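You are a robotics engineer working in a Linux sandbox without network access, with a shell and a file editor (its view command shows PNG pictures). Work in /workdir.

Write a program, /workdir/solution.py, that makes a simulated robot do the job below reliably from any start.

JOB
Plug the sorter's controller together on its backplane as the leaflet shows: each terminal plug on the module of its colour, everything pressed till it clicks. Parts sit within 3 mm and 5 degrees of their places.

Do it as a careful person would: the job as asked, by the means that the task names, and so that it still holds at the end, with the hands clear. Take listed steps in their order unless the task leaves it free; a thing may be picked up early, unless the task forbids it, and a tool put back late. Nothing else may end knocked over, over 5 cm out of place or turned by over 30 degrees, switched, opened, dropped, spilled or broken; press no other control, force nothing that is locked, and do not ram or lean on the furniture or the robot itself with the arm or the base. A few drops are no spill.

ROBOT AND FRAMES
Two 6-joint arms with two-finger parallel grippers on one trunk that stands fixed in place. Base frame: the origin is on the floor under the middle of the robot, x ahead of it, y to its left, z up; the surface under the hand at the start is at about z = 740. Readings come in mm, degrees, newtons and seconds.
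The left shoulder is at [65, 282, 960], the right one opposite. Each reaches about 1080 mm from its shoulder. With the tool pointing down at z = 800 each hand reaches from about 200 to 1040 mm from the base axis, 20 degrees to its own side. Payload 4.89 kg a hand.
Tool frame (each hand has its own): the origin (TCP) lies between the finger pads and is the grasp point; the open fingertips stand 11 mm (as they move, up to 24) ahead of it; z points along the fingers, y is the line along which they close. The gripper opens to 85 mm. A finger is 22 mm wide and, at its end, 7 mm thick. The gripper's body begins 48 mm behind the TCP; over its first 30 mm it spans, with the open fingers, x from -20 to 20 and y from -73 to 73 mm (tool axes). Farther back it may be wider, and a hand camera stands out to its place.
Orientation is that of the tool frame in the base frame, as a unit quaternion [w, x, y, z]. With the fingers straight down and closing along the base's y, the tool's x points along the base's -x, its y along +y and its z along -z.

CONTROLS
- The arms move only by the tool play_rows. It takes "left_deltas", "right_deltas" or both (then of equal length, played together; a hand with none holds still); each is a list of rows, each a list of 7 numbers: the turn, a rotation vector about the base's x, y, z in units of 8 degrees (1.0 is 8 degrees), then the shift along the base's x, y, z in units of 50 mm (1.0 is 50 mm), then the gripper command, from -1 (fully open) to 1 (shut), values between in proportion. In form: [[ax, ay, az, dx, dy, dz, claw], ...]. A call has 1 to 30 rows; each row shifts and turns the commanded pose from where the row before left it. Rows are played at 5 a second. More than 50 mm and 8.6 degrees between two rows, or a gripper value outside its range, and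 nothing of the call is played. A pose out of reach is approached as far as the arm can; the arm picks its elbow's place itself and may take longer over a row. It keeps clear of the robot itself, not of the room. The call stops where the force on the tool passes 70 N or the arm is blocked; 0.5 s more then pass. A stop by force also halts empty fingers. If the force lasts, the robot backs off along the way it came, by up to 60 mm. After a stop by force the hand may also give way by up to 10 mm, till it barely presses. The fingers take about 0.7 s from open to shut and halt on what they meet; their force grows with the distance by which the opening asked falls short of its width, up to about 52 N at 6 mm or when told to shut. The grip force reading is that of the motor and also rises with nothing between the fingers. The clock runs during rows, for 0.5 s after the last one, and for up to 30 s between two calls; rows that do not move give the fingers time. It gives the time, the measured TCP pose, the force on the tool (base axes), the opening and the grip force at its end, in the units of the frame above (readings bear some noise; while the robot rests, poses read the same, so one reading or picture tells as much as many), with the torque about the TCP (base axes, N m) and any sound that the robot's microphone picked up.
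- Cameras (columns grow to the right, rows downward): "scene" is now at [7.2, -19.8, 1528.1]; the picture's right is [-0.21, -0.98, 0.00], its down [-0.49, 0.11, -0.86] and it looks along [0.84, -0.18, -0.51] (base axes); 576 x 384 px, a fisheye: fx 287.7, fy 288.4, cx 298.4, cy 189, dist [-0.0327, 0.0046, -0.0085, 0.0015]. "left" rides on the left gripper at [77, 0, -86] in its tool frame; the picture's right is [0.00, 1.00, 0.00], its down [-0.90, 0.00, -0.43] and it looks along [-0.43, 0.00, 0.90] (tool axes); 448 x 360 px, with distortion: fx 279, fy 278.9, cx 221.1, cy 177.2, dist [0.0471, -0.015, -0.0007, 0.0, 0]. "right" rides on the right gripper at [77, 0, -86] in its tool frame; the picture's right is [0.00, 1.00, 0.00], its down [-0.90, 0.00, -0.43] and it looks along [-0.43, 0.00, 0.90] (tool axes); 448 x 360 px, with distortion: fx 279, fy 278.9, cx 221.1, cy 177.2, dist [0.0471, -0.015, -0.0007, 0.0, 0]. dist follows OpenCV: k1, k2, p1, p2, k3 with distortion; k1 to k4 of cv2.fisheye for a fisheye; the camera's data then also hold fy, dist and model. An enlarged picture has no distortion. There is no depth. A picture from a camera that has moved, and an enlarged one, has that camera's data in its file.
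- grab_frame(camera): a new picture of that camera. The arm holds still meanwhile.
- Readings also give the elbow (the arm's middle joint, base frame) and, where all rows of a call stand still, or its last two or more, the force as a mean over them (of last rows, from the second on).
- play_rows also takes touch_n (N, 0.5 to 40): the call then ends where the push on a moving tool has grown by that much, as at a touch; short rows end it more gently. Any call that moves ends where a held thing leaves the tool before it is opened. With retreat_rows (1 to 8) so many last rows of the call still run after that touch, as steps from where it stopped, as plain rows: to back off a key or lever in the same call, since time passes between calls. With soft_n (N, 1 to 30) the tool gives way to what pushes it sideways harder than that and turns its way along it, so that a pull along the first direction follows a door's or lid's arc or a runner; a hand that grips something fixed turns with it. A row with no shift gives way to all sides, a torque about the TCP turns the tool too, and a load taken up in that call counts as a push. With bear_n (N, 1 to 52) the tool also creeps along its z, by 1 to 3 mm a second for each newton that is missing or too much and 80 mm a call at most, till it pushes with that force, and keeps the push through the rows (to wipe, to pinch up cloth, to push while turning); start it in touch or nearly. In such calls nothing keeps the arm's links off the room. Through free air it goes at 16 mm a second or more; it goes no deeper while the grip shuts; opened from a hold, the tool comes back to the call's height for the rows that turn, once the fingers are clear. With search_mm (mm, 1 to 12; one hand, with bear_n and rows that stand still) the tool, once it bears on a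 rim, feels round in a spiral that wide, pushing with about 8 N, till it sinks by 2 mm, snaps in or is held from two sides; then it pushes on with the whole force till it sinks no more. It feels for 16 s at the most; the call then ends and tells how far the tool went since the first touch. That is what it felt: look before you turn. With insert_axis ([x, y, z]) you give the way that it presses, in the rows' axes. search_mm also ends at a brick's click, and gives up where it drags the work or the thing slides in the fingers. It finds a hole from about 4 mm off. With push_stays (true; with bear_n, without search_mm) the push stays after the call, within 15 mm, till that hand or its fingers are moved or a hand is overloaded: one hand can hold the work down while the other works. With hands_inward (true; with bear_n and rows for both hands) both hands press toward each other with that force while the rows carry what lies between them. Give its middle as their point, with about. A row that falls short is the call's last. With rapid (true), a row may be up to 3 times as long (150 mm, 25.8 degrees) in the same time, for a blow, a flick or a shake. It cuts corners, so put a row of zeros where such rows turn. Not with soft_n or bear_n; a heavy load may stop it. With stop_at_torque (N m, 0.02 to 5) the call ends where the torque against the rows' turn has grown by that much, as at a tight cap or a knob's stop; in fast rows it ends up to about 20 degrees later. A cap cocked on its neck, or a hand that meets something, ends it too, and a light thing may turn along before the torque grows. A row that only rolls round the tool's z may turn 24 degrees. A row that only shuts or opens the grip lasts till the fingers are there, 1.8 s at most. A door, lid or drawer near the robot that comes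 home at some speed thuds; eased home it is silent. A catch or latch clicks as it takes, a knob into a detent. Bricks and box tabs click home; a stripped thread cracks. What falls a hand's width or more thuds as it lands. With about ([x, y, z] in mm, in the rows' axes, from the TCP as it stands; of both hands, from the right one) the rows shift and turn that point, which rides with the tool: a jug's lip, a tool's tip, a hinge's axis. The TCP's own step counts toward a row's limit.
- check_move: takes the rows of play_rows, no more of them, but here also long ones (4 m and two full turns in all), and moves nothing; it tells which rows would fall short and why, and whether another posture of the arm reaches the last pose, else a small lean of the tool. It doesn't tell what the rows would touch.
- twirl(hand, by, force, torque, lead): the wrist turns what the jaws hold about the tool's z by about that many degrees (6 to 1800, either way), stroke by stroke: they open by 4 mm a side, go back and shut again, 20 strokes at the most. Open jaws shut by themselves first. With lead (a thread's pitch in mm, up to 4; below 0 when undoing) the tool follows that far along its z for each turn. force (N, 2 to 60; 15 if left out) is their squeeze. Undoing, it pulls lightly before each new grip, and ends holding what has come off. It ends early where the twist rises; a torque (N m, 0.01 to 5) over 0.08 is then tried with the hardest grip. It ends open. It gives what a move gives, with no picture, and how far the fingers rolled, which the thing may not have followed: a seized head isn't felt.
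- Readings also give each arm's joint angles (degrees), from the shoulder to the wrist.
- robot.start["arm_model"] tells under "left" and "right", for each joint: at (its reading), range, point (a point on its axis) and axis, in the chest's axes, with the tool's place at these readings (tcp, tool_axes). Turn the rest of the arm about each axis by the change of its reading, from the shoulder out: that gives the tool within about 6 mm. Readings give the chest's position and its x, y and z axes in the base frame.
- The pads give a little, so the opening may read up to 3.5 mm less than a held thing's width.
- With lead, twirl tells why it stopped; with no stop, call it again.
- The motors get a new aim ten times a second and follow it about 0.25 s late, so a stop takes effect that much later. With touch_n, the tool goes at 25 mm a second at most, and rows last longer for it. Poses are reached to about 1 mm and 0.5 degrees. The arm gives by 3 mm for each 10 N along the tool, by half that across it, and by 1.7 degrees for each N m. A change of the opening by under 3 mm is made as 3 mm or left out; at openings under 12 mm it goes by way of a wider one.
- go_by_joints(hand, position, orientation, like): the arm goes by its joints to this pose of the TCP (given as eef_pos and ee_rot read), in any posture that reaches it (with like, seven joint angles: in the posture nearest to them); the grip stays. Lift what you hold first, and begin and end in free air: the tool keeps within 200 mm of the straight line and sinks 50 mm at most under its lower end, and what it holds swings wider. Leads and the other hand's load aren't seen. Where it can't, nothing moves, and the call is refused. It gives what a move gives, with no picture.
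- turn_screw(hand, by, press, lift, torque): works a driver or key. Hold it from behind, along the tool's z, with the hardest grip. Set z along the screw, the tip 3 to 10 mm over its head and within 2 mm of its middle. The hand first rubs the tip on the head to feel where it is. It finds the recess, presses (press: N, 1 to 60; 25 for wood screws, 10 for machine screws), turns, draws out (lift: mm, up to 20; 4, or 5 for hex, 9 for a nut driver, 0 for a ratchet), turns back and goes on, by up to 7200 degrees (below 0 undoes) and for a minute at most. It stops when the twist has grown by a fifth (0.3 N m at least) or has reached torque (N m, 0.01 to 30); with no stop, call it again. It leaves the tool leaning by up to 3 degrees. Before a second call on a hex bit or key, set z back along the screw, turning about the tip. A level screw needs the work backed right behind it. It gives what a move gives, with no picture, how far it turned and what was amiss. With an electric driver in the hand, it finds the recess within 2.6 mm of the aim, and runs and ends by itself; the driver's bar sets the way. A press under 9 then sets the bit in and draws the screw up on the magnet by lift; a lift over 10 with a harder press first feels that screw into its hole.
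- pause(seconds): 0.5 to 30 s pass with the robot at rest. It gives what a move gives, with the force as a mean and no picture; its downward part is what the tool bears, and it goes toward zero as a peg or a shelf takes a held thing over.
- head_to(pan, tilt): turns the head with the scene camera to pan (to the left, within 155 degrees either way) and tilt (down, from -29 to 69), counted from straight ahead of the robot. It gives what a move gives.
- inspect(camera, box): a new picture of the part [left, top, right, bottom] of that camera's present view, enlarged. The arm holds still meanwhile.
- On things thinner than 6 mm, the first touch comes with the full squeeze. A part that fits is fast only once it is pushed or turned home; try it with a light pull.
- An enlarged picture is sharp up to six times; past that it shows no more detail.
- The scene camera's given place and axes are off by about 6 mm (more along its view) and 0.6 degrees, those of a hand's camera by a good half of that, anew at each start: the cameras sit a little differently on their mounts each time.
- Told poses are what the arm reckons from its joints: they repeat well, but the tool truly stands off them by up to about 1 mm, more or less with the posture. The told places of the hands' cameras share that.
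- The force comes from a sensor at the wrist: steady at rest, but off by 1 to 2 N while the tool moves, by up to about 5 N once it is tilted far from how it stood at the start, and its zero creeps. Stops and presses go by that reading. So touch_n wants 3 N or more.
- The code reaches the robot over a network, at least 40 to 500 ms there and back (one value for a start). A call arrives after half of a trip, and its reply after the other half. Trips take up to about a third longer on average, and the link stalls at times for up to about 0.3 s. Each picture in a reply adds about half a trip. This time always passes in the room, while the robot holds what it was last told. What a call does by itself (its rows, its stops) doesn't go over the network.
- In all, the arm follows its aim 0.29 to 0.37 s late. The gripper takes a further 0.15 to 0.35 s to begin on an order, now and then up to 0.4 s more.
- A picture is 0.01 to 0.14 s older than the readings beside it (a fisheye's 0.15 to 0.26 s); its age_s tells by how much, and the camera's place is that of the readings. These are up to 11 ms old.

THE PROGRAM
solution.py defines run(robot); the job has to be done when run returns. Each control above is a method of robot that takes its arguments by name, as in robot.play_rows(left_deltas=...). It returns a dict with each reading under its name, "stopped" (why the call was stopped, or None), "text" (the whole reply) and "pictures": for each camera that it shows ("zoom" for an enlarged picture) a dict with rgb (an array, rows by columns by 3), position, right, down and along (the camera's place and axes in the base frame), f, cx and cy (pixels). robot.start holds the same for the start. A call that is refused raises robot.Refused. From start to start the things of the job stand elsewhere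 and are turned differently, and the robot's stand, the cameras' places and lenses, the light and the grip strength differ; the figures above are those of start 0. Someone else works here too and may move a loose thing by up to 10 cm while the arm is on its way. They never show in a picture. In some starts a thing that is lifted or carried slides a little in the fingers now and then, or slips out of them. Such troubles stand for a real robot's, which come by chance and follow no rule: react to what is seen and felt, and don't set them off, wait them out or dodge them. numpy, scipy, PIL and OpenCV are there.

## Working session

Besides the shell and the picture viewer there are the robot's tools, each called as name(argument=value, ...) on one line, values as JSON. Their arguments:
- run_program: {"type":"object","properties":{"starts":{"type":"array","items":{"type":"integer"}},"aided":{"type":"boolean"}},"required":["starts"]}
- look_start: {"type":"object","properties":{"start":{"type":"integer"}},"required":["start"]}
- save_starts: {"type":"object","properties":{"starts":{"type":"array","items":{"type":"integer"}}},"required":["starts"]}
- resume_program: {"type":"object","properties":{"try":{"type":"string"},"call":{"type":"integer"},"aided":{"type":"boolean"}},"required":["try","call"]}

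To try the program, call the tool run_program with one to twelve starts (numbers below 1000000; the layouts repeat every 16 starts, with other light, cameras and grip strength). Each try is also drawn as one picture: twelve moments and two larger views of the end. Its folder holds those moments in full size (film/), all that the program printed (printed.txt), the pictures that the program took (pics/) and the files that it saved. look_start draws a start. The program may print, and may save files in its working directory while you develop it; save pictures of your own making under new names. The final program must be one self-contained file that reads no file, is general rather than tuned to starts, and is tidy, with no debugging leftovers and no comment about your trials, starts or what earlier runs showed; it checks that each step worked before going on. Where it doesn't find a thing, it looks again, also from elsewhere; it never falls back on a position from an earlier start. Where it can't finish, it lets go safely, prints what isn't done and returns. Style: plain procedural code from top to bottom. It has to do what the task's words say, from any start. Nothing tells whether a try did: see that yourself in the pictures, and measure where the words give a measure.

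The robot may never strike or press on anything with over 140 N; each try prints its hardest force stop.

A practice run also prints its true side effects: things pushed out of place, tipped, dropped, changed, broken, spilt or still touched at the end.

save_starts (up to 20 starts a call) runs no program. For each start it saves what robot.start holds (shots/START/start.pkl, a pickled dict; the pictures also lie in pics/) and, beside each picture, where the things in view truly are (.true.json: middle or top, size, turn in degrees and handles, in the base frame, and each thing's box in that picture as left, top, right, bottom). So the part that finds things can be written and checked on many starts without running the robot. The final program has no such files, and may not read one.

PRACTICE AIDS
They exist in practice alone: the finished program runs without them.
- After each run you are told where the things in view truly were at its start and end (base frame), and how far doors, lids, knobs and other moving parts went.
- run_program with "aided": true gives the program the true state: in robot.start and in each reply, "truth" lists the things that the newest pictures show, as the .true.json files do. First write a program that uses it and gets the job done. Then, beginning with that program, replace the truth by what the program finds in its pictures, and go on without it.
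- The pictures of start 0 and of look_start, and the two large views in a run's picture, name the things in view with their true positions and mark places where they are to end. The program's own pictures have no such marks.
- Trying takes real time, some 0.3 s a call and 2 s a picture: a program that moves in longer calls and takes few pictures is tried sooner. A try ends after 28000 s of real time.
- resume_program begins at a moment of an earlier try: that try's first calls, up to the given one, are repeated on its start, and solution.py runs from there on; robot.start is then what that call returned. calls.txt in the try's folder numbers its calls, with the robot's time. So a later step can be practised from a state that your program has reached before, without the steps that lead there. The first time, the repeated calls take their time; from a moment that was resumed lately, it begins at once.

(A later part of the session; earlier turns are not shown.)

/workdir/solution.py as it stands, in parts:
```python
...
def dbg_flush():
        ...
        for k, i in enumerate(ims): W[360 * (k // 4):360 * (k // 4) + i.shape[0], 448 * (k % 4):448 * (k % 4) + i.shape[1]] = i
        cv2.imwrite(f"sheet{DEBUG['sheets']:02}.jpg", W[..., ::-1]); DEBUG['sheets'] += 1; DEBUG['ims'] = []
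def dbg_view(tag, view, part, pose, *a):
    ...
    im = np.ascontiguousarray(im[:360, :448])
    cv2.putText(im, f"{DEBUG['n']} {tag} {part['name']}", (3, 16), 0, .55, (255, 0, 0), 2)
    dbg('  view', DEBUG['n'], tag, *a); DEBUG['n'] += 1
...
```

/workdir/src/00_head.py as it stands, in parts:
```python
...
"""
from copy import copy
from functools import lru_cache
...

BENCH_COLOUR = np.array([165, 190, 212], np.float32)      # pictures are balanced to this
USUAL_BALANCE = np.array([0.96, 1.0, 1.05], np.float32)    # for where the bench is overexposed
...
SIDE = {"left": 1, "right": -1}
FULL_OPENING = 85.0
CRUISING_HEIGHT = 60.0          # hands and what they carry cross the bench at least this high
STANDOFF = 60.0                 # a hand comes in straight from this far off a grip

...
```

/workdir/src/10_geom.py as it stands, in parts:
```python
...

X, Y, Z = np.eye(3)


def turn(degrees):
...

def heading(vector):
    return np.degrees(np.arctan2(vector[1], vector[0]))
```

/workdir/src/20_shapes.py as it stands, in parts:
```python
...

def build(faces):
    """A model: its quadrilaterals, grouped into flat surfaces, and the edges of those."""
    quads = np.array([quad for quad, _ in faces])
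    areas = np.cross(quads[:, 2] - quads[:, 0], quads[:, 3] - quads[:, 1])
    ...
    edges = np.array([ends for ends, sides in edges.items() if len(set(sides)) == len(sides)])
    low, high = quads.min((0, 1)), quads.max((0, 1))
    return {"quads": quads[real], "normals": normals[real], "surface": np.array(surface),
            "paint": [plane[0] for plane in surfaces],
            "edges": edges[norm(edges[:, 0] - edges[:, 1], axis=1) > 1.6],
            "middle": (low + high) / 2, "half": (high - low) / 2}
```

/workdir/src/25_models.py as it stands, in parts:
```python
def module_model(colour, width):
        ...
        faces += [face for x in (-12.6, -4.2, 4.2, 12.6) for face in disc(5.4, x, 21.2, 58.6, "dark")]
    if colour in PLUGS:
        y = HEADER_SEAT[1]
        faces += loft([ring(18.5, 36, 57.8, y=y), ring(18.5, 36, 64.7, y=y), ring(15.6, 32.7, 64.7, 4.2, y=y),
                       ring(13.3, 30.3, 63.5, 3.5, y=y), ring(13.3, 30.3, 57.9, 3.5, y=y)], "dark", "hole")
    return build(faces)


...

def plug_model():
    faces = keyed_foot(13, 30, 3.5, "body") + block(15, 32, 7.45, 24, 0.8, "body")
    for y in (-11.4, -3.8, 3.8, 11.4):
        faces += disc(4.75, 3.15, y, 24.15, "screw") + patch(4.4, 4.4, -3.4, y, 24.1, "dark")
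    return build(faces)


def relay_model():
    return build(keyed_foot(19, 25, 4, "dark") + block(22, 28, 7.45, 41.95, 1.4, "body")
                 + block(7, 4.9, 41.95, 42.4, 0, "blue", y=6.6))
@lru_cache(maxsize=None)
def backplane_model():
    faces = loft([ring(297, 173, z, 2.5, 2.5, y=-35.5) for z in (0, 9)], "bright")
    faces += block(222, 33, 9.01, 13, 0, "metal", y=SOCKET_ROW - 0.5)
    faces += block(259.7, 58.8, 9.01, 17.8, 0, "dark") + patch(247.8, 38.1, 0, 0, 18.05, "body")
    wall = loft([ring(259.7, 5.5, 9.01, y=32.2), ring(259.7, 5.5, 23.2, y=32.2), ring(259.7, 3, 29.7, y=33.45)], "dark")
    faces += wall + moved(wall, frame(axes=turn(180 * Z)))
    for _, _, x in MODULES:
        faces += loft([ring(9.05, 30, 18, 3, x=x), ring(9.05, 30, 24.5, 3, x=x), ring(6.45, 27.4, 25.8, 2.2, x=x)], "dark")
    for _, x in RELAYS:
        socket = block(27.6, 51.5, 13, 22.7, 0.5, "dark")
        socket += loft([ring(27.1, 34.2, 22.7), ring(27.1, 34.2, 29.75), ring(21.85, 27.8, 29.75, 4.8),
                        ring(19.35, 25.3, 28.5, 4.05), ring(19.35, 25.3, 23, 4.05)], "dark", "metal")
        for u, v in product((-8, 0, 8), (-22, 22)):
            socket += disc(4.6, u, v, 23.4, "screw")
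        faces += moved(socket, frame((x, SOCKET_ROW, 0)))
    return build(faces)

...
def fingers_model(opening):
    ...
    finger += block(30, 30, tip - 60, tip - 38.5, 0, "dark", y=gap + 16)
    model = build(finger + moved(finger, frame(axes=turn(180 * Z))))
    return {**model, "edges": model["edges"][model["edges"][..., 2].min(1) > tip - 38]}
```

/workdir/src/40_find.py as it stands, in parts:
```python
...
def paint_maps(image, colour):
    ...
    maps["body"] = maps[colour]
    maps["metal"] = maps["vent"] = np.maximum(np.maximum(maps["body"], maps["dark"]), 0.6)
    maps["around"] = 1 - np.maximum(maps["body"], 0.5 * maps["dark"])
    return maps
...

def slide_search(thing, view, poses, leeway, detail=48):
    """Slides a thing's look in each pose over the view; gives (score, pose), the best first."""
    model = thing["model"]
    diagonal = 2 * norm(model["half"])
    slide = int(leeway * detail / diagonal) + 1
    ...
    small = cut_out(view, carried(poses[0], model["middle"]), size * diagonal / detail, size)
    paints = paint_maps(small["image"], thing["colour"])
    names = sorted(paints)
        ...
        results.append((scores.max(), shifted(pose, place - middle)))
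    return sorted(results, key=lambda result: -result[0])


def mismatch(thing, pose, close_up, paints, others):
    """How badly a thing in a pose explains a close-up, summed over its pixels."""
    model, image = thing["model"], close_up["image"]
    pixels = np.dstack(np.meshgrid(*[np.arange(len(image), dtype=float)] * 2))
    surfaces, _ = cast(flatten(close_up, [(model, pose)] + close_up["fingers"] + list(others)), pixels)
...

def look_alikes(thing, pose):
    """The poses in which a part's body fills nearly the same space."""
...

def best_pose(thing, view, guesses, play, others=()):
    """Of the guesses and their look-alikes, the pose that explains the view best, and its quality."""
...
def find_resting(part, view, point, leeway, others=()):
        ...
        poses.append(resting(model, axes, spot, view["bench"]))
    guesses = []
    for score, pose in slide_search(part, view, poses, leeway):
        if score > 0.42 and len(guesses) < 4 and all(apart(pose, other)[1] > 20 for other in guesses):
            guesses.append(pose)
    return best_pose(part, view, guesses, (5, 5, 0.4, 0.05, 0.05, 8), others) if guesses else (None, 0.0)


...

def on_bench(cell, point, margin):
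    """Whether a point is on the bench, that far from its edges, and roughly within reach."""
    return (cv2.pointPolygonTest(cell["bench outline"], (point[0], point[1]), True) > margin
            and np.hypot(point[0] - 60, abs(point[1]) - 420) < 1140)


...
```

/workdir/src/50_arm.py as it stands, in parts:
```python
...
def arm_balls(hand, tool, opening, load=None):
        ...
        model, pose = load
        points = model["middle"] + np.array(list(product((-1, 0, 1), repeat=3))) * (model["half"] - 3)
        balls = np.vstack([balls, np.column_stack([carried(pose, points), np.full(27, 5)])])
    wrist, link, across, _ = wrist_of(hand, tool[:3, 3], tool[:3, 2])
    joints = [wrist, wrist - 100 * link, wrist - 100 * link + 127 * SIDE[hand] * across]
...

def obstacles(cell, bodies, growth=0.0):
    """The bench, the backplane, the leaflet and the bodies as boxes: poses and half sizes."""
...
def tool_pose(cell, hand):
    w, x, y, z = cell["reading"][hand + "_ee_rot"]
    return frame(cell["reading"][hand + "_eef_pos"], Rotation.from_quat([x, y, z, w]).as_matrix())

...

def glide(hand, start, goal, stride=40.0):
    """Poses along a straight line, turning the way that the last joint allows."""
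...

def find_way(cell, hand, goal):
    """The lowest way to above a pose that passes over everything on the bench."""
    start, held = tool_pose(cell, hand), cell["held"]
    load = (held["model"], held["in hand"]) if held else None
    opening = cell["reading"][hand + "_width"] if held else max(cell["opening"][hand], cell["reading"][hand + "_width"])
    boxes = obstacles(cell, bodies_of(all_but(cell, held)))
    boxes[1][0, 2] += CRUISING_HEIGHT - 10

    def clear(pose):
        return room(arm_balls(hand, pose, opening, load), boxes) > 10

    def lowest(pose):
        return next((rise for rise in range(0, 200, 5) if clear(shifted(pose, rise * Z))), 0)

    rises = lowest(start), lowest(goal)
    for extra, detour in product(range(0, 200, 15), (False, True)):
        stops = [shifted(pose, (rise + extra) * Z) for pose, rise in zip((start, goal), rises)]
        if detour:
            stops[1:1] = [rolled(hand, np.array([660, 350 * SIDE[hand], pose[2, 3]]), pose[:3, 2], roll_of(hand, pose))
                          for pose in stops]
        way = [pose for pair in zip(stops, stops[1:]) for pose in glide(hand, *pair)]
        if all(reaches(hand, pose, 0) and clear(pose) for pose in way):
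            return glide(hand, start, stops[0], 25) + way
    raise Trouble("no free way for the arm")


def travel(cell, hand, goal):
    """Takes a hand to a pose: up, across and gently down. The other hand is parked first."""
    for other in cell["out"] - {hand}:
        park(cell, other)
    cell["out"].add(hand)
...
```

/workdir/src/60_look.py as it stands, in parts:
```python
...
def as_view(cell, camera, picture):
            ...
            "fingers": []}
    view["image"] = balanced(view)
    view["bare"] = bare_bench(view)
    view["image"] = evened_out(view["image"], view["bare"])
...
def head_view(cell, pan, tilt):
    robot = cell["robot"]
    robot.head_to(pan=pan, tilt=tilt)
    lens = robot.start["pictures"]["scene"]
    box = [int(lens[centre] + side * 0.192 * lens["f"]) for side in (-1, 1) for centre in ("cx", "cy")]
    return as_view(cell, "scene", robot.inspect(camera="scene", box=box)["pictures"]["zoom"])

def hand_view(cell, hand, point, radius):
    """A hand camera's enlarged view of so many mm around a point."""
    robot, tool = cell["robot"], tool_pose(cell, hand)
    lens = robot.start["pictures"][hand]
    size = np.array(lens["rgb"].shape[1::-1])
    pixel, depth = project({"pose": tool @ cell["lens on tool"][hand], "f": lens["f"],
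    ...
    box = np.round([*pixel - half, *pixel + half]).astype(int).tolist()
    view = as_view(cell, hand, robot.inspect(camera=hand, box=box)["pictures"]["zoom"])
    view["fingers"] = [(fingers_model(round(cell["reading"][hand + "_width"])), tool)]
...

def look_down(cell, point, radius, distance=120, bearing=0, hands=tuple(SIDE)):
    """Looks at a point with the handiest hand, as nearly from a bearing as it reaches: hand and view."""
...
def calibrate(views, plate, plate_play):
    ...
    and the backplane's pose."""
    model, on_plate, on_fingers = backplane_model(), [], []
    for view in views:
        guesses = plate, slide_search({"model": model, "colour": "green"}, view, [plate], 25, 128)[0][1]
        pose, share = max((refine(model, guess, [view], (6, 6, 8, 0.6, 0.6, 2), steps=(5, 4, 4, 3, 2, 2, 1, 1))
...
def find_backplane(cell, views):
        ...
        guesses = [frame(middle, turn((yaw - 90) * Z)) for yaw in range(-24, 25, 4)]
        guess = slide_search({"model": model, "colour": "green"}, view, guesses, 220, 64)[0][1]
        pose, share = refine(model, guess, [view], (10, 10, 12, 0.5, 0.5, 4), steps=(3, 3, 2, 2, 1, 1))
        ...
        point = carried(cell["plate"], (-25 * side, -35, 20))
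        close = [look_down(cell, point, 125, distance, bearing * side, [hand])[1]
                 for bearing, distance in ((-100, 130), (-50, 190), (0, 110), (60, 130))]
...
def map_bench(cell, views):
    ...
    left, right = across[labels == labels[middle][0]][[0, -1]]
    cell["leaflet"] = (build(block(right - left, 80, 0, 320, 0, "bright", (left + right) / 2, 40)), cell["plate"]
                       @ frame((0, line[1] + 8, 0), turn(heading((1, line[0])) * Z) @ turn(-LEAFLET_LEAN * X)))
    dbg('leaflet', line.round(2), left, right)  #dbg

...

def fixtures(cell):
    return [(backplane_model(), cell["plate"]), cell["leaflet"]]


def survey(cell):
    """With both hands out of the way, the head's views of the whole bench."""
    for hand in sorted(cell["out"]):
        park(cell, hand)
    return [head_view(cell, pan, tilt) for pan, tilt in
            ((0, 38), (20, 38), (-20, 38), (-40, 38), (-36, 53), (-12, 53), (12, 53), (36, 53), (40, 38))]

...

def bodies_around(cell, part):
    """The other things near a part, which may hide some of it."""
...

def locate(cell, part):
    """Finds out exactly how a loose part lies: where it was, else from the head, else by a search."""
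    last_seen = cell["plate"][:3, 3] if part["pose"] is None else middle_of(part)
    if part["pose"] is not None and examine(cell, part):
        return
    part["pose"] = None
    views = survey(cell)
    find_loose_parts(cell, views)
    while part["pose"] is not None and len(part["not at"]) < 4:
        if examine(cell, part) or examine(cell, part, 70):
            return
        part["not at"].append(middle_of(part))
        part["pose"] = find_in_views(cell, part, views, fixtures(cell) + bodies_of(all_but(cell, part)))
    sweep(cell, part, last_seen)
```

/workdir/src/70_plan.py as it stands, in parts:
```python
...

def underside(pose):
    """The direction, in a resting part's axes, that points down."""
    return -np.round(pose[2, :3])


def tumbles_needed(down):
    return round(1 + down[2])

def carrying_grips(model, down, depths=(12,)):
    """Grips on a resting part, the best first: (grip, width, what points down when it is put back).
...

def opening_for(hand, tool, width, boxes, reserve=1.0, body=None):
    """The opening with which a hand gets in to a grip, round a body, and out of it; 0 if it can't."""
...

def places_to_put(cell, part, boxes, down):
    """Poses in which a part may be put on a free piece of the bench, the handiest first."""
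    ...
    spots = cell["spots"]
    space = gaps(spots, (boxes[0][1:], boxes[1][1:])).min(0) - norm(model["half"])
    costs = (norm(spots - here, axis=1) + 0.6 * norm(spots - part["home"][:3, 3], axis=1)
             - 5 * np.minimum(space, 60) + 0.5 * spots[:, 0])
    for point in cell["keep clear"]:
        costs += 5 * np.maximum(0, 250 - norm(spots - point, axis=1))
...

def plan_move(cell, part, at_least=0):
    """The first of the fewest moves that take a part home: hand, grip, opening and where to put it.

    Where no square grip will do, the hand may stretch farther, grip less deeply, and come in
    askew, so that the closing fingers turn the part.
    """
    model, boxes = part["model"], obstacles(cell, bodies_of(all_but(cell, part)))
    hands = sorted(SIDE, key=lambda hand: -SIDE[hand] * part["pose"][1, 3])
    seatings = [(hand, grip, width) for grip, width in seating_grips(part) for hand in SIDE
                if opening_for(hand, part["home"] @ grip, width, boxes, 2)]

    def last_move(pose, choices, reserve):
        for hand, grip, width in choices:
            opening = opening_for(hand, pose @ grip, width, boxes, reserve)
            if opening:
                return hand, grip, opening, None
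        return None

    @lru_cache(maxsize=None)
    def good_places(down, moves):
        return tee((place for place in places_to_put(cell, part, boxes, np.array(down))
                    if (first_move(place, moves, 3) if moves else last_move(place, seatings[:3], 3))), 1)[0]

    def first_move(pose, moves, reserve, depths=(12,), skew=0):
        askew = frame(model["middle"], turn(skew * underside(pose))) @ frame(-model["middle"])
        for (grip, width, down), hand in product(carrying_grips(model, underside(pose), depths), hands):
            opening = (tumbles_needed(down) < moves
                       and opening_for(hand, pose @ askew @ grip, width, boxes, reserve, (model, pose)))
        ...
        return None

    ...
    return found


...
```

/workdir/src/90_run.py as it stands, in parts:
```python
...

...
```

```bash
cd /workdir; for s in 32 1 5; do echo == $s; grep -v -E "plate view|^left|^right|^chest|^head|^heard|^ \[|angles" runs/011_start$s/dbg.txt | grep -B5 -A9 TROUBLE | sed -e 's/; the commanded.* t / t /' | cut -c1-150; done | tail -n +16
```

```text
  view 10 take
--
 move red module right lean 45 [ 618. -374.  755.] [ 616. -375.  740.] t 445.3
  track red module 0.73 [0.2 0. ]
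  view 28 take
  gripped 58.1 58.4
   stopped: stopped in row 11 (right hand): the held thing left the tool t 466.1
TROUBLE red module stopped in row 11 (right hand): the held thing left the tool t 466.1
  view 29 examine 0.0 (0.87, 0.9) [(1208, 0.87, 0), (1209, 0.87, 0), (1433, 0.77, 180), (2192, 0.5, 180)]
  view 30 examine 0.78 (0.81, 0.76) [(1898, 0.81, 0), (1899, 0.81, 0), (2497, 0.59, 180), (2499, 0.59, 180)]
 move red module right lean 20 [ 601. -406.  773.] None t 512.2
  track red module 0.74 [0.6 0.1]
  view 31 take
  gripped 58.1 58.4
  view 32 hold 0.69 [-1.43 -0.18 -1.46] [ 0.02  2.57 -0.01]
  plate 0.75 [-0.07  0.06  0.46]
  above [-0.3  0.2 15.4] [ 0.2 -0.7  0.3]
--
 move yellow plug left lean 45 [684. -26. 748.] [667. -25. 740.] t 1154.3
  track yellow plug 0.88 [0.6 0.2]
  view 76 take
  gripped 32.0 32.0
   stopped: stopped in row 22 (left hand): the held thing left the tool t 1180.3
TROUBLE yellow plug stopped in row 22 (left hand): the held thing left the tool t 1180.3
  view 77 examine 0.0 (0.9, 0.87) [(1191, 0.9, 0), (1192, 0.9, 0), (1322, 0.84, 180), (1775, 0.56, 180)]
  view 78 examine 0.85 (0.84, 0.86) [(2419, 0.84, 0), (2439, 0.79, 180), (2445, 0.79, 180), (2713, 0.57, 180)]
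 move yellow plug left lean 15 [750.  60. 748.] [698.  40. 748.] t 1220.6
  track yellow plug 0.96 [0.5 0. ]
  view 79 take
  gripped 24.2 24.15
  view 80 hold 0.72 [ 0.55 -0.3  -0.1 ] [ 0.05 -0.01 -0.17]
   stopped: stopped in row 8 (left hand): the force on the tool changed by as much as was asked t 1239.4
  put [ 0.3 -0.5 -0.4] [-0.1, -0.1, 1.8]
--
 move orange relay left lean 0 [641. 326. 761.] None t 1629.0
  track orange relay 0.85 [0.3 0.1]
  view 112 take
  gripped 28.1 28.0
   stopped: stopped in row 16 (left hand): the held thing left the tool t 1641.4
TROUBLE orange relay stopped in row 16 (left hand): the held thing left the tool t 1641.4
  view 113 examine 0.7 (0.79, 0.61) [(6244, 0.79, 0), (6250, 0.78, 1), (6260, 0.52, 180), (6389, 0.0, 90)]
TROUBLE orange relay no hand gets a grip on it t 1651.9
  view 114 examine 0.37 (0.0, 0.73) [(7610, 0.0, 0), (7610, 0.0, 0), (7610, 0.0, 180), (7611, 0.0, 180)]
  view 115 examine 0.89 (0.91, 0.86) [(1013, 0.91, 0), (1014, 0.91, 0), (1116, 0.87, 180), (1750, 0.55, 90)]
 move orange relay left lean 45 [636.  51. 754.] [567. 101. 740.] t 1684.0
  track orange relay 0.89 [0.4 0.2]
  view 116 take
  gripped 21.8 22.0
  view 117 hold 0.63 [ 0.09 -0.29 -0.08] [-0.82  0.01 -0.01]
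   stopped: stopped in row 7 (left hand): the force on the tool changed by as much as was asked t 1711.4
  put [-0.1 -0.2  0.1] [0.1, -0.4, 2.9]
== 1
  end [0.5 0.1 0.1] [-1.8, 1.0, 1.5]
  view 15 examine 0.88 (0.9, 0.86) [(906, 0.9, 0), (907, 0.9, 0), (1095, 0.8, 180), (2021, 0.34, 180)]
 move blue module right lean 0 [ 871. -348.  755.] [ 825. -378.  755.] t 276.5
  track blue module 0.08 [0.2 0.2]
  view 16 take
TROUBLE blue module it is no longer where it was t 281.9
  view 17 examine 0.0 (0.9, 0.86) [(906, 0.9, 0), (907, 0.9, 0), (1095, 0.8, 180), (2021, 0.34, 180)]
  view 18 examine 0.88 (0.87, 0.89) [(887, 0.87, 0), (887, 0.87, 0), (1047, 0.79, 180), (2019, 0.35, 179)]
 move blue module right lean 0 [ 907. -426.  755.] [ 825. -403.  755.] t 331.7
  track blue module 0.89 [0.6 0.2]
  view 19 take
  gripped 64.6 64.75
  view 20 hold 0.82 [ 0.2   0.4  -0.27] [0.08 0.09 0.18]
   stopped: stopped in row 8 (right hand): the force on the tool changed by as much as was asked t 353.4
  put [ 0.7 -0.1  0.4] [0.8, -0.7, 1.3]
== 5
 move teal module left lean 0 [ 566. -125.  769.] None t 269.7
  track teal module 0.68 [0.2 0. ]
  view 19 take
  gripped 58.0 58.4
   stopped: stopped in row 6 (left hand): the held thing left the tool t 287.1
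TROUBLE teal module stopped in row 6 (left hand): the held thing left the tool t 287.1
  track red plug 0.89 [0.2 0. ]
  track green plug 0.7 [0.5 0.9]
  track yellow plug 0.79 [0.6 0.6]
  view 20 examine 0.29 (0.2, 0.39) [(5819, 0.2, 0), (5822, 0.18, 0), (5904, 0.12, 180), (6048, 0.1, 179)]
  track red plug 0.84 [1.3 0.2]
  view 21 examine 0.83 (0.83, 0.82) [(1661, 0.83, 0), (1661, 0.83, 0), (2598, 0.51, 180), (2601, 0.51, 180)]
 move teal module left lean 0 [ 553. -123.  769.] None t 338.4
  track teal module 0.69 [0.2 0. ]
  view 22 take
--
  end [-0.4 -0.  -0.3] [3.9, -2.2, 3.1]
  view 48 examine 0.84 (0.8, 0.88) [(996, 0.8, 0), (997, 0.8, 0), (1060, 0.82, 180), (1067, 0.81, 180)]
 move black module left lean 45 [591. 100. 750.] [592. 100. 740.] t 704.2
  track black module 0.2 [2.1 2.2]
  view 49 take
TROUBLE black module it is no longer where it was t 720.2
  view 50 examine 0.0 (0.8, 0.88) [(996, 0.8, 0), (997, 0.8, 0), (1060, 0.82, 180), (1067, 0.81, 180)]
  view 51 examine 0.84 (0.81, 0.87) [(1172, 0.81, 0), (1173, 0.82, 0), (1219, 0.82, 180), (1254, 0.84, 180)]
 move black module right lean 45 [594. 178. 750.] [592. 175. 740.] t 764.2
  track black module 0.78 [0.7 0.2]
  view 52 take
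  gripped 58.0 58.4
  view 53 hold 0.66 [-1.35 -0.04 -1.13] [-0.13  0.36 -0.  ]
   stopped: stopped in row 7 (right hand): the force on the tool changed by as much as was asked t 798.2
  put [ 0.5  0.1 -0.1] [0.1, -1.7, 3.1]
--
 move orange relay left lean 45 [725.  60. 751.] [667.  75. 740.] t 1341.1
  track orange relay 0.94 [0.2 0.1]
  view 97 take
  gripped 28.1 28.0
   stopped: stopped in row 19 (left hand): the held thing left the tool t 1356.9
TROUBLE orange relay stopped in row 19 (left hand): the held thing left the tool t 1356.9
  view 98 examine 0.0 (0.94, 0.87) [(1722, 0.94, 0), (1723, 0.94, 0), (1842, 0.85, 180), (2654, 0.51, 90)]
  view 99 examine 0.91 (0.95, 0.88) [(1099, 0.95, 0), (1100, 0.95, 0), (1230, 0.88, 180), (1717, 0.7, 180)]
 move orange relay right lean 45 [612. 130. 751.] [617. 125. 740.] t 1393.3
  track orange relay 0.93 [0.6 0.1]
  view 100 take
  gripped 28.1 28.0
  view 101 hold 0.74 [ 0.07  0.12 -0.39] [-0.06 -0.06 -0.  ]
   stopped: stopped in row 6 (right hand): the force on the tool changed by as much as was asked t 1426.6
  put [-0.4 -0.2  0. ] [0.9, -2.1, 2.0]
--
 move orange relay left lean 0 [667. 200. 761.] None t 1607.6
  track orange relay 0.89 [0.  0.1]
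  view 118 take
  gripped 28.1 28.0
  view 119 hold 0.35 [-1.12 -0.19  0.09] [0.06 0.67 0.  ]
TROUBLE orange relay it has shifted in the fingers t 1626.2
   stopped: stopped in row 23 (left hand): the force on the tool changed by as much as was asked t 1636.2
  view 120 examine 0.9 (0.93, 0.87) [(1018, 0.93, 0), (1018, 0.93, 0), (1212, 0.86, 180), (1214, 0.86, 180)]
 move orange relay left lean 0 [692.  74. 761.] None t 1644.0
  track orange relay 0.87 [0.1 0.2]
  view 121 take
  gripped 28.1 28.0
  view 122 hold 0.73 [ 0.14 -0.16  0.04] [ 0.03 -0.1   0.01]
  plate 0.62 [ 0.12 -0.03  0.09]
  above [-0.2  0.3 15.1] [-1.   0.7  0.4]
```

```bash
cd /workdir; ls runs/011_start32; grep -n -B4 -A1 "left the tool" runs/011_start32/calls.txt | cut -c1-260 | head -40; head -c 600 runs/011_start32/calls.txt
```

```text
calls.txt
cell.pkl
dbg.txt
film
film.png
pics
printed.txt
sheet00.jpg
sheet01.jpg
sheet02.jpg
sheet03.jpg
sheet04.jpg
sheet05.jpg
sheet06.jpg
sheet07.jpg
sheet08.jpg
sheet09.jpg
sheet10.jpg
solution.py
1 3.1 s play_rows
2 7.1 s play_rows
3 8.2 s head_to
4 8.3 s inspect
5 9.7 s head_to
6 9.8 s inspect
7 11.5 s head_to
8 11.6 s inspect
9 13.0 s head_to
10 13.1 s inspect
11 14.5 s head_to
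12 14.5 s inspect
13 16.0 s head_to
14 16.1 s inspect
15 17.6 s head_to
16 17.6 s inspect
17 19.1 s head_to
18 19.2 s inspect
19 20.6 s head_to
20 20.6 s inspect
21 27.4 s play_rows
22 27.4 s inspect
23 30.3 s play_rows
24 30.3 s inspect
25 33.1 s play_rows
26 33.2 s inspect
27 36.5 s play_rows
28 36.6 s inspect
29 43.0 s play_rows
30 48.8 s play_rows
31 48.8 s inspect
32 51.0 s play_rows
33 51.1 s inspect
34 
```

View /workdir/runs/011_start32/sheet09.jpg

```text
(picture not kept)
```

```bash
cd /workdir; cat > dev/stats.py <<'E'
import re,sys,glob,collections,numpy as np
np.set_printoptions(suppress=True,linewidth=170,precision=2)
S=collections.defaultdict(list)
def vec(s): return np.array([float(x) for x in re.findall(r'-?\d+\.?\d*',s)])
for run in sys.argv[1:]:
  for f in sorted(glob.glob(f'/workdir/runs/{run}*/dbg.txt')):
    tag=f.split('/')[-2].replace('_start','s'); name=None; ex=None; last=None
    for l in open(f):
        w=l.split()
        if not w: continue
        if w[0]=='view' and w[2]=='examine': ex=(float(w[3]),tag+'v'+w[1])
        if w[0]=='move':
            name=w[1]+' '+w[2]; sort=w[2]
            if ex: S['examine'].append((ex[0],ex[1],name)); ex=None
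        if w[0]=='track': tr=float(w[3])
        if w[0]=='view' and w[2]=='take': S['take'].append((tr,tag+'v'+w[1],name))
        if w[0]=='view' and w[2]=='hold':
            v=vec(l.split('hold')[1]); S['hold'].append((v[0],tag+'v'+w[1],name)); S['-slide'].append((-round(np.linalg.norm(v[1:4]),1),tag+'v'+w[1],name)); S['-twist'].append((-round(np.linalg.norm(v[4:7]),1),tag+'v'+w[1],name))
        if w[0]=='plate' and l.startswith('  plate') and w[1]!='view': S['plate'].append((float(w[1]),tag,name))
        if w[0]=='touch': v=vec(l); S['-touch '+sort].append((-v[2],tag,name)); S['-lateral'].append((-round(np.hypot(*v[:2]),1),tag,name))
        if w[0]=='press': last=vec(l)
        if w[0]=='end': v=vec(l); S['end'].append((v[2],tag,name)); S['-force '+sort].append((-last[0],tag,name)); S['-off'].append((-round(np.hypot(*v[:2]),1),tag,name))
for k,v in S.items():
    v.sort(); a=np.array([x[0] for x in v])
    print(k,len(a),np.percentile(a,[0,5,25,50,100]),'; '.join(f'{x[0]} {x[1]} {x[2]}' for x in v[:4]))
E
python3 dev/stats.py 011
```

```text
examine 160 [0.7  0.75 0.81 0.86 0.93] 0.7 011s1v93 white relay; 0.7 011s32v96 white relay; 0.74 011s1v54 grey plug; 0.74 011s32v3 grey module
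take 160 [0.08 0.69 0.75 0.84 0.97] 0.08 011s1v16 blue module; 0.2 011s5v49 black module; 0.65 011s1v49 black module; 0.67 011s32v103 orange relay
hold 152 [0.35 0.57 0.64 0.71 0.95] 0.35 011s5v119 orange relay; 0.37 011s32v83 yellow plug; 0.46 011s14v71 blue plug; 0.51 011s1v11 teal module
-slide 152 [-3.2  -2.34 -0.7  -0.5  -0.1 ] -3.2 011s14v65 grey plug; -3.1 011s5v83 green plug; -2.8 011s14v77 red plug; -2.7 011s1v59 blue plug
-twist 152 [-5.2  -2.29 -0.4  -0.2   0.  ] -5.2 011s32v83 yellow plug; -3.9 011s32v65 red plug; -3.7 011s32v59 blue plug; -3.4 011s14v92 yellow plug
plate 64 [0.55 0.56 0.62 0.66 0.81] 0.55 011s14 grey plug; 0.55 011s14 orange relay; 0.55 011s32 orange relay; 0.56 011s5 grey plug
-touch module 28 [-7.7  -7.63 -7.3  -7.   -6.  ] -7.7 011s32 blue module; -7.7 011s5 blue module; -7.5 011s1 red module; -7.5 011s14 green module
-lateral 64 [-0.9 -0.8 -0.5 -0.4  0. ] -0.9 011s14 teal module; -0.8 011s1 red module; -0.8 011s1 white relay; -0.8 011s1 yellow module
end 64 [-0.8 -0.5 -0.2  0.1  1. ] -0.8 011s32 grey plug; -0.7 011s5 black module; -0.6 011s14 grey plug; -0.5 011s1 grey module
-force module 28 [-42. -42. -42. -42. -32.] -42.0 011s1 blue module; -42.0 011s1 green module; -42.0 011s1 grey module; -42.0 011s14 black module
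-off 64 [-1.  -0.7 -0.5 -0.4  0. ] -1.0 011s14 black module; -0.8 011s32 red plug; -0.7 011s1 red plug; -0.7 011s32 yellow plug
-touch plug 20 [-7.5  -7.12 -6.62 -6.3  -5.5 ] -7.5 011s32 red plug; -7.1 011s32 yellow plug; -6.9 011s32 blue plug; -6.8 011s1 yellow plug
-force plug 20 [-42. -42. -42. -37. -32.] -42.0 011s1 green plug; -42.0 011s1 red plug; -42.0 011s1 yellow plug; -42.0 011s14 red plug
-touch relay 16 [-8.3  -7.78 -6.83 -6.6  -5.7 ] -8.3 011s32 white relay; -7.6 011s32 orange relay; -7.1 011s1 orange relay; -6.9 011s1 white relay
-force relay 16 [-52.  -44.5 -42.  -37.  -32. ] -52.0 011s14 orange relay; -42.0 011s1 orange relay; -42.0 011s1 orange relay; -42.0 011s1 white relay
```

```bash
cd /workdir; cat > dev/v.py <<'E'
import sys,cv2,re,numpy as np
ims=[]
for a in sys.argv[1:]:
    r,s,v=re.match(r'(\d+)s(\d+)v(\d+)',a).groups(); v=int(v)
    W=cv2.imread(f'/workdir/runs/{r}_start{s}/sheet{v//12:02}.jpg'); k=v%12
    ims.append(W[360*(k//4):360*(k//4+1),448*(k%4):448*(k%4+1)])
while len(ims)%min(4,len(ims)): ims.append(0*ims[0])
cv2.imwrite('/tmp/v.png',np.vstack([np.hstack(ims[i:i+4]) for i in range(0,len(ims),4)]))
E
python3 dev/v.py 011s5v119 011s5v54 011s5v55 011s5v56
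```

```text
(no output)
```

View /tmp/v.png

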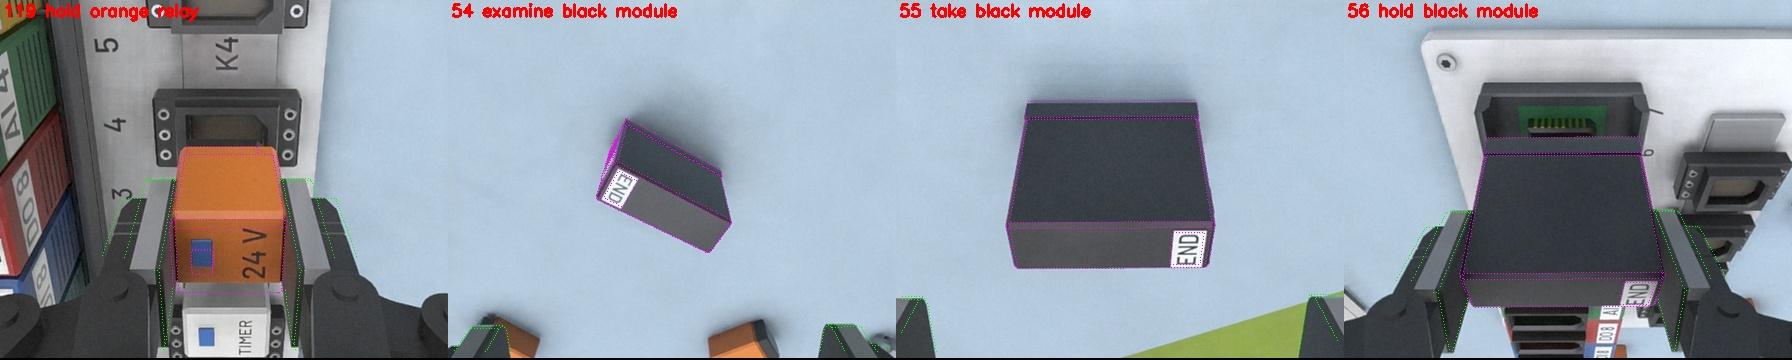

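```bash
cd /workdir; cp -r src /tmp/src_011; cp solution.py /tmp/solution_011.py; python3 - <<'E'
exec(open('/workdir/dev/ed.py').read())
# ---- shapes / models: colour and boxes
sub('20_shapes.py','''def build(faces):
    """A model: its quadrilaterals, grouped into flat surfaces, and the edges of those."""
    quads''','''def bounds(faces):
    """The middle and the half size of the box around some faces."""
    corners = np.vstack([quad for quad, _ in faces])
    return (corners.min(0) + corners.max(0)) / 2, np.ptp(corners, axis=0) / 2


def build(colour, *pieces):
    """A model: its quadrilaterals, grouped into flat surfaces, their edges, and a box round each piece."""
    faces = [face for piece in pieces for face in piece]
    quads''')
sub('20_shapes.py','''    low, high = quads.min((0, 1)), quads.max((0, 1))
''','''    middle, half = bounds(faces)
''')
sub('20_shapes.py','''            "paint": [plane[0] for plane in surfaces],
''','''            "paint": [plane[0] for plane in surfaces], "colour": colour,
''')
sub('20_shapes.py','''            "middle": (low + high) / 2, "half": (high - low) / 2}
''','''            "middle": middle, "half": half, "boxes": [bounds(piece) for piece in pieces]}


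def lattice(model, count, inset):
    """Points spread evenly through a model's box, so many along each side."""
    return model["middle"] + np.array(list(product(np.linspace(-1, 1, count), repeat=3))) * (model["half"] - inset)
''')
sub('25_models.py','''    if colour in PLUGS:
        y = HEADER_SEAT[1]
        faces += loft([ring(18.5, 36, 57.8, y=y), ring(18.5, 36, 64.7, y=y), ring(15.6, 32.7, 64.7, 4.2, y=y),
                       ring(13.3, 30.3, 63.5, 3.5, y=y), ring(13.3, 30.3, 57.9, 3.5, y=y)], "dark", "hole")
    return build(faces)
''','''    header = loft([ring(18.5, 36, 0), ring(18.5, 36, 6.9), ring(15.6, 32.7, 6.9, 4.2),
                   ring(13.3, 30.3, 5.7, 3.5), ring(13.3, 30.3, 0.1, 3.5)], "dark", "hole")
    return build(colour, faces, moved(header, frame(HEADER_SEAT))) if colour in PLUGS else build(colour, faces)
''')
sub('25_models.py','def plug_model():','def plug_model(colour):')
sub('25_models.py','''24.1, "dark")
    return build(faces)''','''24.1, "dark")
    return build(colour, faces)''')
sub('25_models.py','''def relay_model():
    return build(keyed_foot''','''def relay_model(colour):
    return build(colour, keyed_foot''')
setdef('25_models.py','backplane_model','''
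def backplane_model():
    wall = loft([ring(259.7, 5.5, 9.01, y=32.2), ring(259.7, 5.5, 23.2, y=32.2), ring(259.7, 3, 29.7, y=33.45)], "dark")
    pieces = [loft([ring(297, 173, z, 2.5, 2.5, y=-35.5) for z in (0, 9)], "bright"),
              block(222, 33, 9.01, 13, 0, "metal", y=SOCKET_ROW - 0.5),
              block(259.7, 58.8, 9.01, 17.8, 0, "dark") + patch(247.8, 38.1, 0, 0, 18.05, "body"),
              wall, moved(wall, frame(axes=turn(180 * Z)))]
    connector = loft([ring(9.05, 30, 18, 3), ring(9.05, 30, 24.5, 3), ring(6.45, 27.4, 25.8, 2.2)], "dark")
    pieces += [moved(connector, frame((x, 0, 0))) for _, _, x in MODULES]
    base = block(27.6, 51.5, 13, 22.7, 0.5, "dark")
    base += [face for x, y in product((-8, 0, 8), (-22, 22)) for face in disc(4.6, x, y, 23.4, "screw")]
    socket = loft([ring(27.1, 34.2, 22.7), ring(27.1, 34.2, 29.75), ring(21.85, 27.8, 29.75, 4.8),
                   ring(19.35, 25.3, 28.5, 4.05), ring(19.35, 25.3, 23, 4.05)], "dark", "metal")
    pieces += [moved(piece, frame((x, SOCKET_ROW, 0))) for _, x in RELAYS for piece in (base, socket)]
    return build("green", *pieces)
''')
sub('25_models.py','model = build(finger + moved(finger,','model = build("dark", finger, moved(finger,')
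sub('90_run.py','plug_model()','plug_model(colour)')
sub('90_run.py','relay_model()','relay_model(colour)')
sub('60_look.py','''    cell["leaflet"] = (build(block(right - left, 80, 0, 320, 0, "bright", (left + right) / 2, 40)), cell["plate"]
                       @ frame((0, line[1] + 8, 0), turn(heading((1, line[0])) * Z) @ turn(-LEAFLET_LEAN * X)))
''','''    pose = frame((0, line[1] + 8, 0), turn(heading((1, line[0])) * Z) @ turn(-LEAFLET_LEAN * X))
    cell["leaflet"] = build("any", block(right - left, 80, 0, 320, 0, "body", (left + right) / 2, 40)), cell["plate"] @ pose
''')
# slide_search / mismatch take a model
s=open('src/40_find.py').read()
s=s.replace('''def slide_search(thing, view, poses, leeway, detail=48):
    """Slides a thing's look in each pose over the view; gives (score, pose), the best first."""
    model = thing["model"]
''','''def slide_search(model, view, poses, leeway, detail=48):
    """Slides a model's look in each pose over the view; gives (score, pose) at its best for each."""
''').replace('paint_maps(small["image"], thing["colour"])','paint_maps(small["image"], model["colour"])').replace('''    return sorted(results, key=lambda result: -result[0])
''','''    return results


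def best_few(rated, count, least=0.0):
    """Of (score, pose) pairs, the best poses that differ clearly from each other."""
    poses = []
    for score, pose in sorted(rated, key=lambda pair: -pair[0]):
        if score >= least and len(poses) < count and all(apart(pose, other)[1] > 20 for other in poses):
            poses.append(pose)
    return poses
''').replace('''def mismatch(thing, pose, close_up, paints, others):
    """How badly a thing in a pose explains a close-up, summed over its pixels."""
    model, image = thing["model"], close_up["image"]
''','''def mismatch(model, pose, close_up, others):
    """How badly a model in a pose explains a close-up, summed over its pixels."""
    image = close_up["image"]
    paints = paint_maps(image, model["colour"])
''')
open('src/40_find.py','w').write(s)
sub('40_find.py','''    maps["metal"] = maps["vent"] = np.maximum(np.maximum(maps["body"], maps["dark"]), 0.6)
''','''    maps["bench"] = ramp(abs(hue - 208), 22, 14) * ramp(abs(saturation - 0.22), 0.08, 0.04) * ramp(value, 0.5, 0.75)
    maps["any"] = np.ones_like(value)
    maps["metal"] = np.maximum(maps["dark"], pale)
    maps["vent"] = np.maximum(np.maximum(maps["body"], maps["dark"]), 0.6)
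''')
setdef('40_find.py','look_alikes','''
def look_alikes(part, pose):
    """The poses in which a part's body fills nearly the same space."""
    turns = [turn(angle * X) for angle in ((0, 90, 180, 270) if part["sort"] == "module" else (0, 180))]
    pivot = np.array([0, 0, 28.9]) if part["sort"] == "module" else part["model"]["middle"]
    return [pose @ frame(pivot, one @ other) @ frame(-pivot) for one in turns for other in (np.eye(3), turn(180 * Z))]
''')
setdef('40_find.py','best_pose','''
def best_pose(part, views, guesses, play, others):
    """Of the guesses and their look-alikes, the pose that explains the views best, and its quality."""
    if not guesses:
        return None, 0.0
    model = part["model"]
    middle, diagonal = carried(guesses[0], model["middle"]), 2 * norm(model["half"])
    wide = max(1.5, diagonal * views[0]["f"] / project(views[0], middle)[1] / 50)
    close_ups = [cut_out(view, middle, 1.25 * diagonal, 110) for view in views]

    def rated(guess, steps):
        pose, share = refine(model, guess, views, play, others, steps)
        return sum(mismatch(model, pose, close_up, others) for close_up in close_ups), share, pose

    steps = np.maximum(1, wide * np.array([1.5] * (len(views) - 1) + [1, 1, 0.5, 0.25]))
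    fits = sorted((rated(guess, steps) for guess in guesses), key=lambda fit: fit[0])
    fits += [rated(guess, steps[-3:]) for guess in look_alikes(part, fits[0][2])]
    _, share, pose = min(fits, key=lambda fit: fit[0])
    DEBUG['fits']=sorted([(round(f[0]),round(f[1],2),round(apart(f[2],pose)[1])) for f in fits])  #dbg
    DEBUG['sc']=round(share,2)  #dbg
    return pose, (share + np.mean([slide_search(model, view, [pose], 0)[0][0] for view in views])) / 2
''')
sub('40_find.py','''    guesses = []
    for score, pose in slide_search(part, view, poses, leeway):
        if score > 0.42 and len(guesses) < 4 and all(apart(pose, other)[1] > 20 for other in guesses):
            guesses.append(pose)
    return best_pose(part, view, guesses, (5, 5, 0.4, 0.05, 0.05, 8), others) if guesses else (None, 0.0)
''','''    guesses = best_few(slide_search(model, view, poses, leeway), 4, 0.42)
    return best_pose(part, [view], guesses, (5, 5, 0.4, 0.05, 0.05, 8), others)


def find_tumbled(part, views, point, others):
    """A part that lies anyhow near a point, seen from several sides: pose and quality."""
    model = part["model"]
    turns = [turn(yaw * Z) @ turn(tilt * Y) @ turn(spin * X) for yaw in range(0, 360, 15)
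             for tilt, count in ((0, 20), (-18, 20), (-36, 16), (-54, 12), (-72, 8), (-90, 1))
             for spin in np.arange(count) * 360 / count]
    poses = [frame(point - axes @ model["middle"], axes) for axes in turns]
    rays = [unit(point - view["pose"][:3, 3]) for view in views]
    across = np.array([np.eye(3) - np.outer(ray, ray) for ray in rays])
    rated = []
    for pose, *found in zip(poses, *[slide_search(model, view, poses, 0.45 * norm(model["half"]), 36) for view in views]):
        pull = sum(plane @ (slid - pose)[:3, 3] for plane, (_, slid) in zip(across, found))
        rated.append((np.mean([score for score, _ in found]),
                      shifted(pose, np.linalg.solve(across.sum(0) + 0.03 * np.eye(3), pull))))
    return best_pose(part, views, best_few(rated, 12, 0.3), (5, 5, 5, 10, 10, 10), others)


def evidence(view, colour, known):
    """How much each pixel speaks for (or against) a thing of a colour beside the known bodies; and their depth."""
    image, bodies = cv2.GaussianBlur(view["image"], (0, 0), 1), known + view["fingers"]
    surfaces, depth = cast(flatten(view, bodies), np.indices(image.shape[:2])[::-1].transpose(1, 2, 0))
    names = np.array([{"body": model["colour"], "vent": "dark"}.get(paint, paint)
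                      for model, _ in bodies for paint in model["paint"]] + ["bench"])
    paints = paint_maps(image, colour)
    explained = np.max([paints[name] * ndimage.binary_dilation((names == name)[surfaces], iterations=2)
                        for name in set(names)] + [view["bare"] & (surfaces < 0)], axis=0)
    return np.dstack([(1 - paints["around"]) * (1 - explained) - 0.5 * ramp(paints["around"], 0.5, 1), depth])


def likely_places(part, views, point, reach, known):
    """Points within reach of a point where several views agree on something like a part, the best first."""
    steps = np.arange(-reach, reach, 4.0)
    points = np.stack(np.meshgrid(point[0] + steps, point[1] + steps, views[0]["bench"] + np.arange(2, 140, 4.0)), -1)
    votes = np.zeros(points.shape[:3])
    for view in views:
        pixels, depth = project(view, points.reshape(len(points), -1, 3))
        value, hidden = sample(evidence(view, part["colour"], known).astype(np.float32), pixels).transpose(2, 0, 1)
        votes += (value * inside(view, pixels, 0) * (depth < hidden)).reshape(votes.shape)
    size = np.sort(part["model"]["half"])[1] / 4
    votes = ndimage.gaussian_filter(np.maximum(votes / len(views), 0) ** 3, 0.7 * size, mode="constant")
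    peaks = (votes > 0.004) & (votes >= ndimage.maximum_filter(votes, int(4 * size)))
    dbg('  votes', [(round(v, 3), p.round()) for v, p in sorted(zip(votes[peaks], points[peaks]), key=lambda a: -a[0])[:3]])  #dbg
    return points[peaks][np.argsort(-votes[peaks])]
''')
sub('60_look.py','slide_search({"model": model, "colour": "green"}, view, [plate], 25, 128)[0][1]','slide_search(model, view, [plate], 25, 128)[0][1]')
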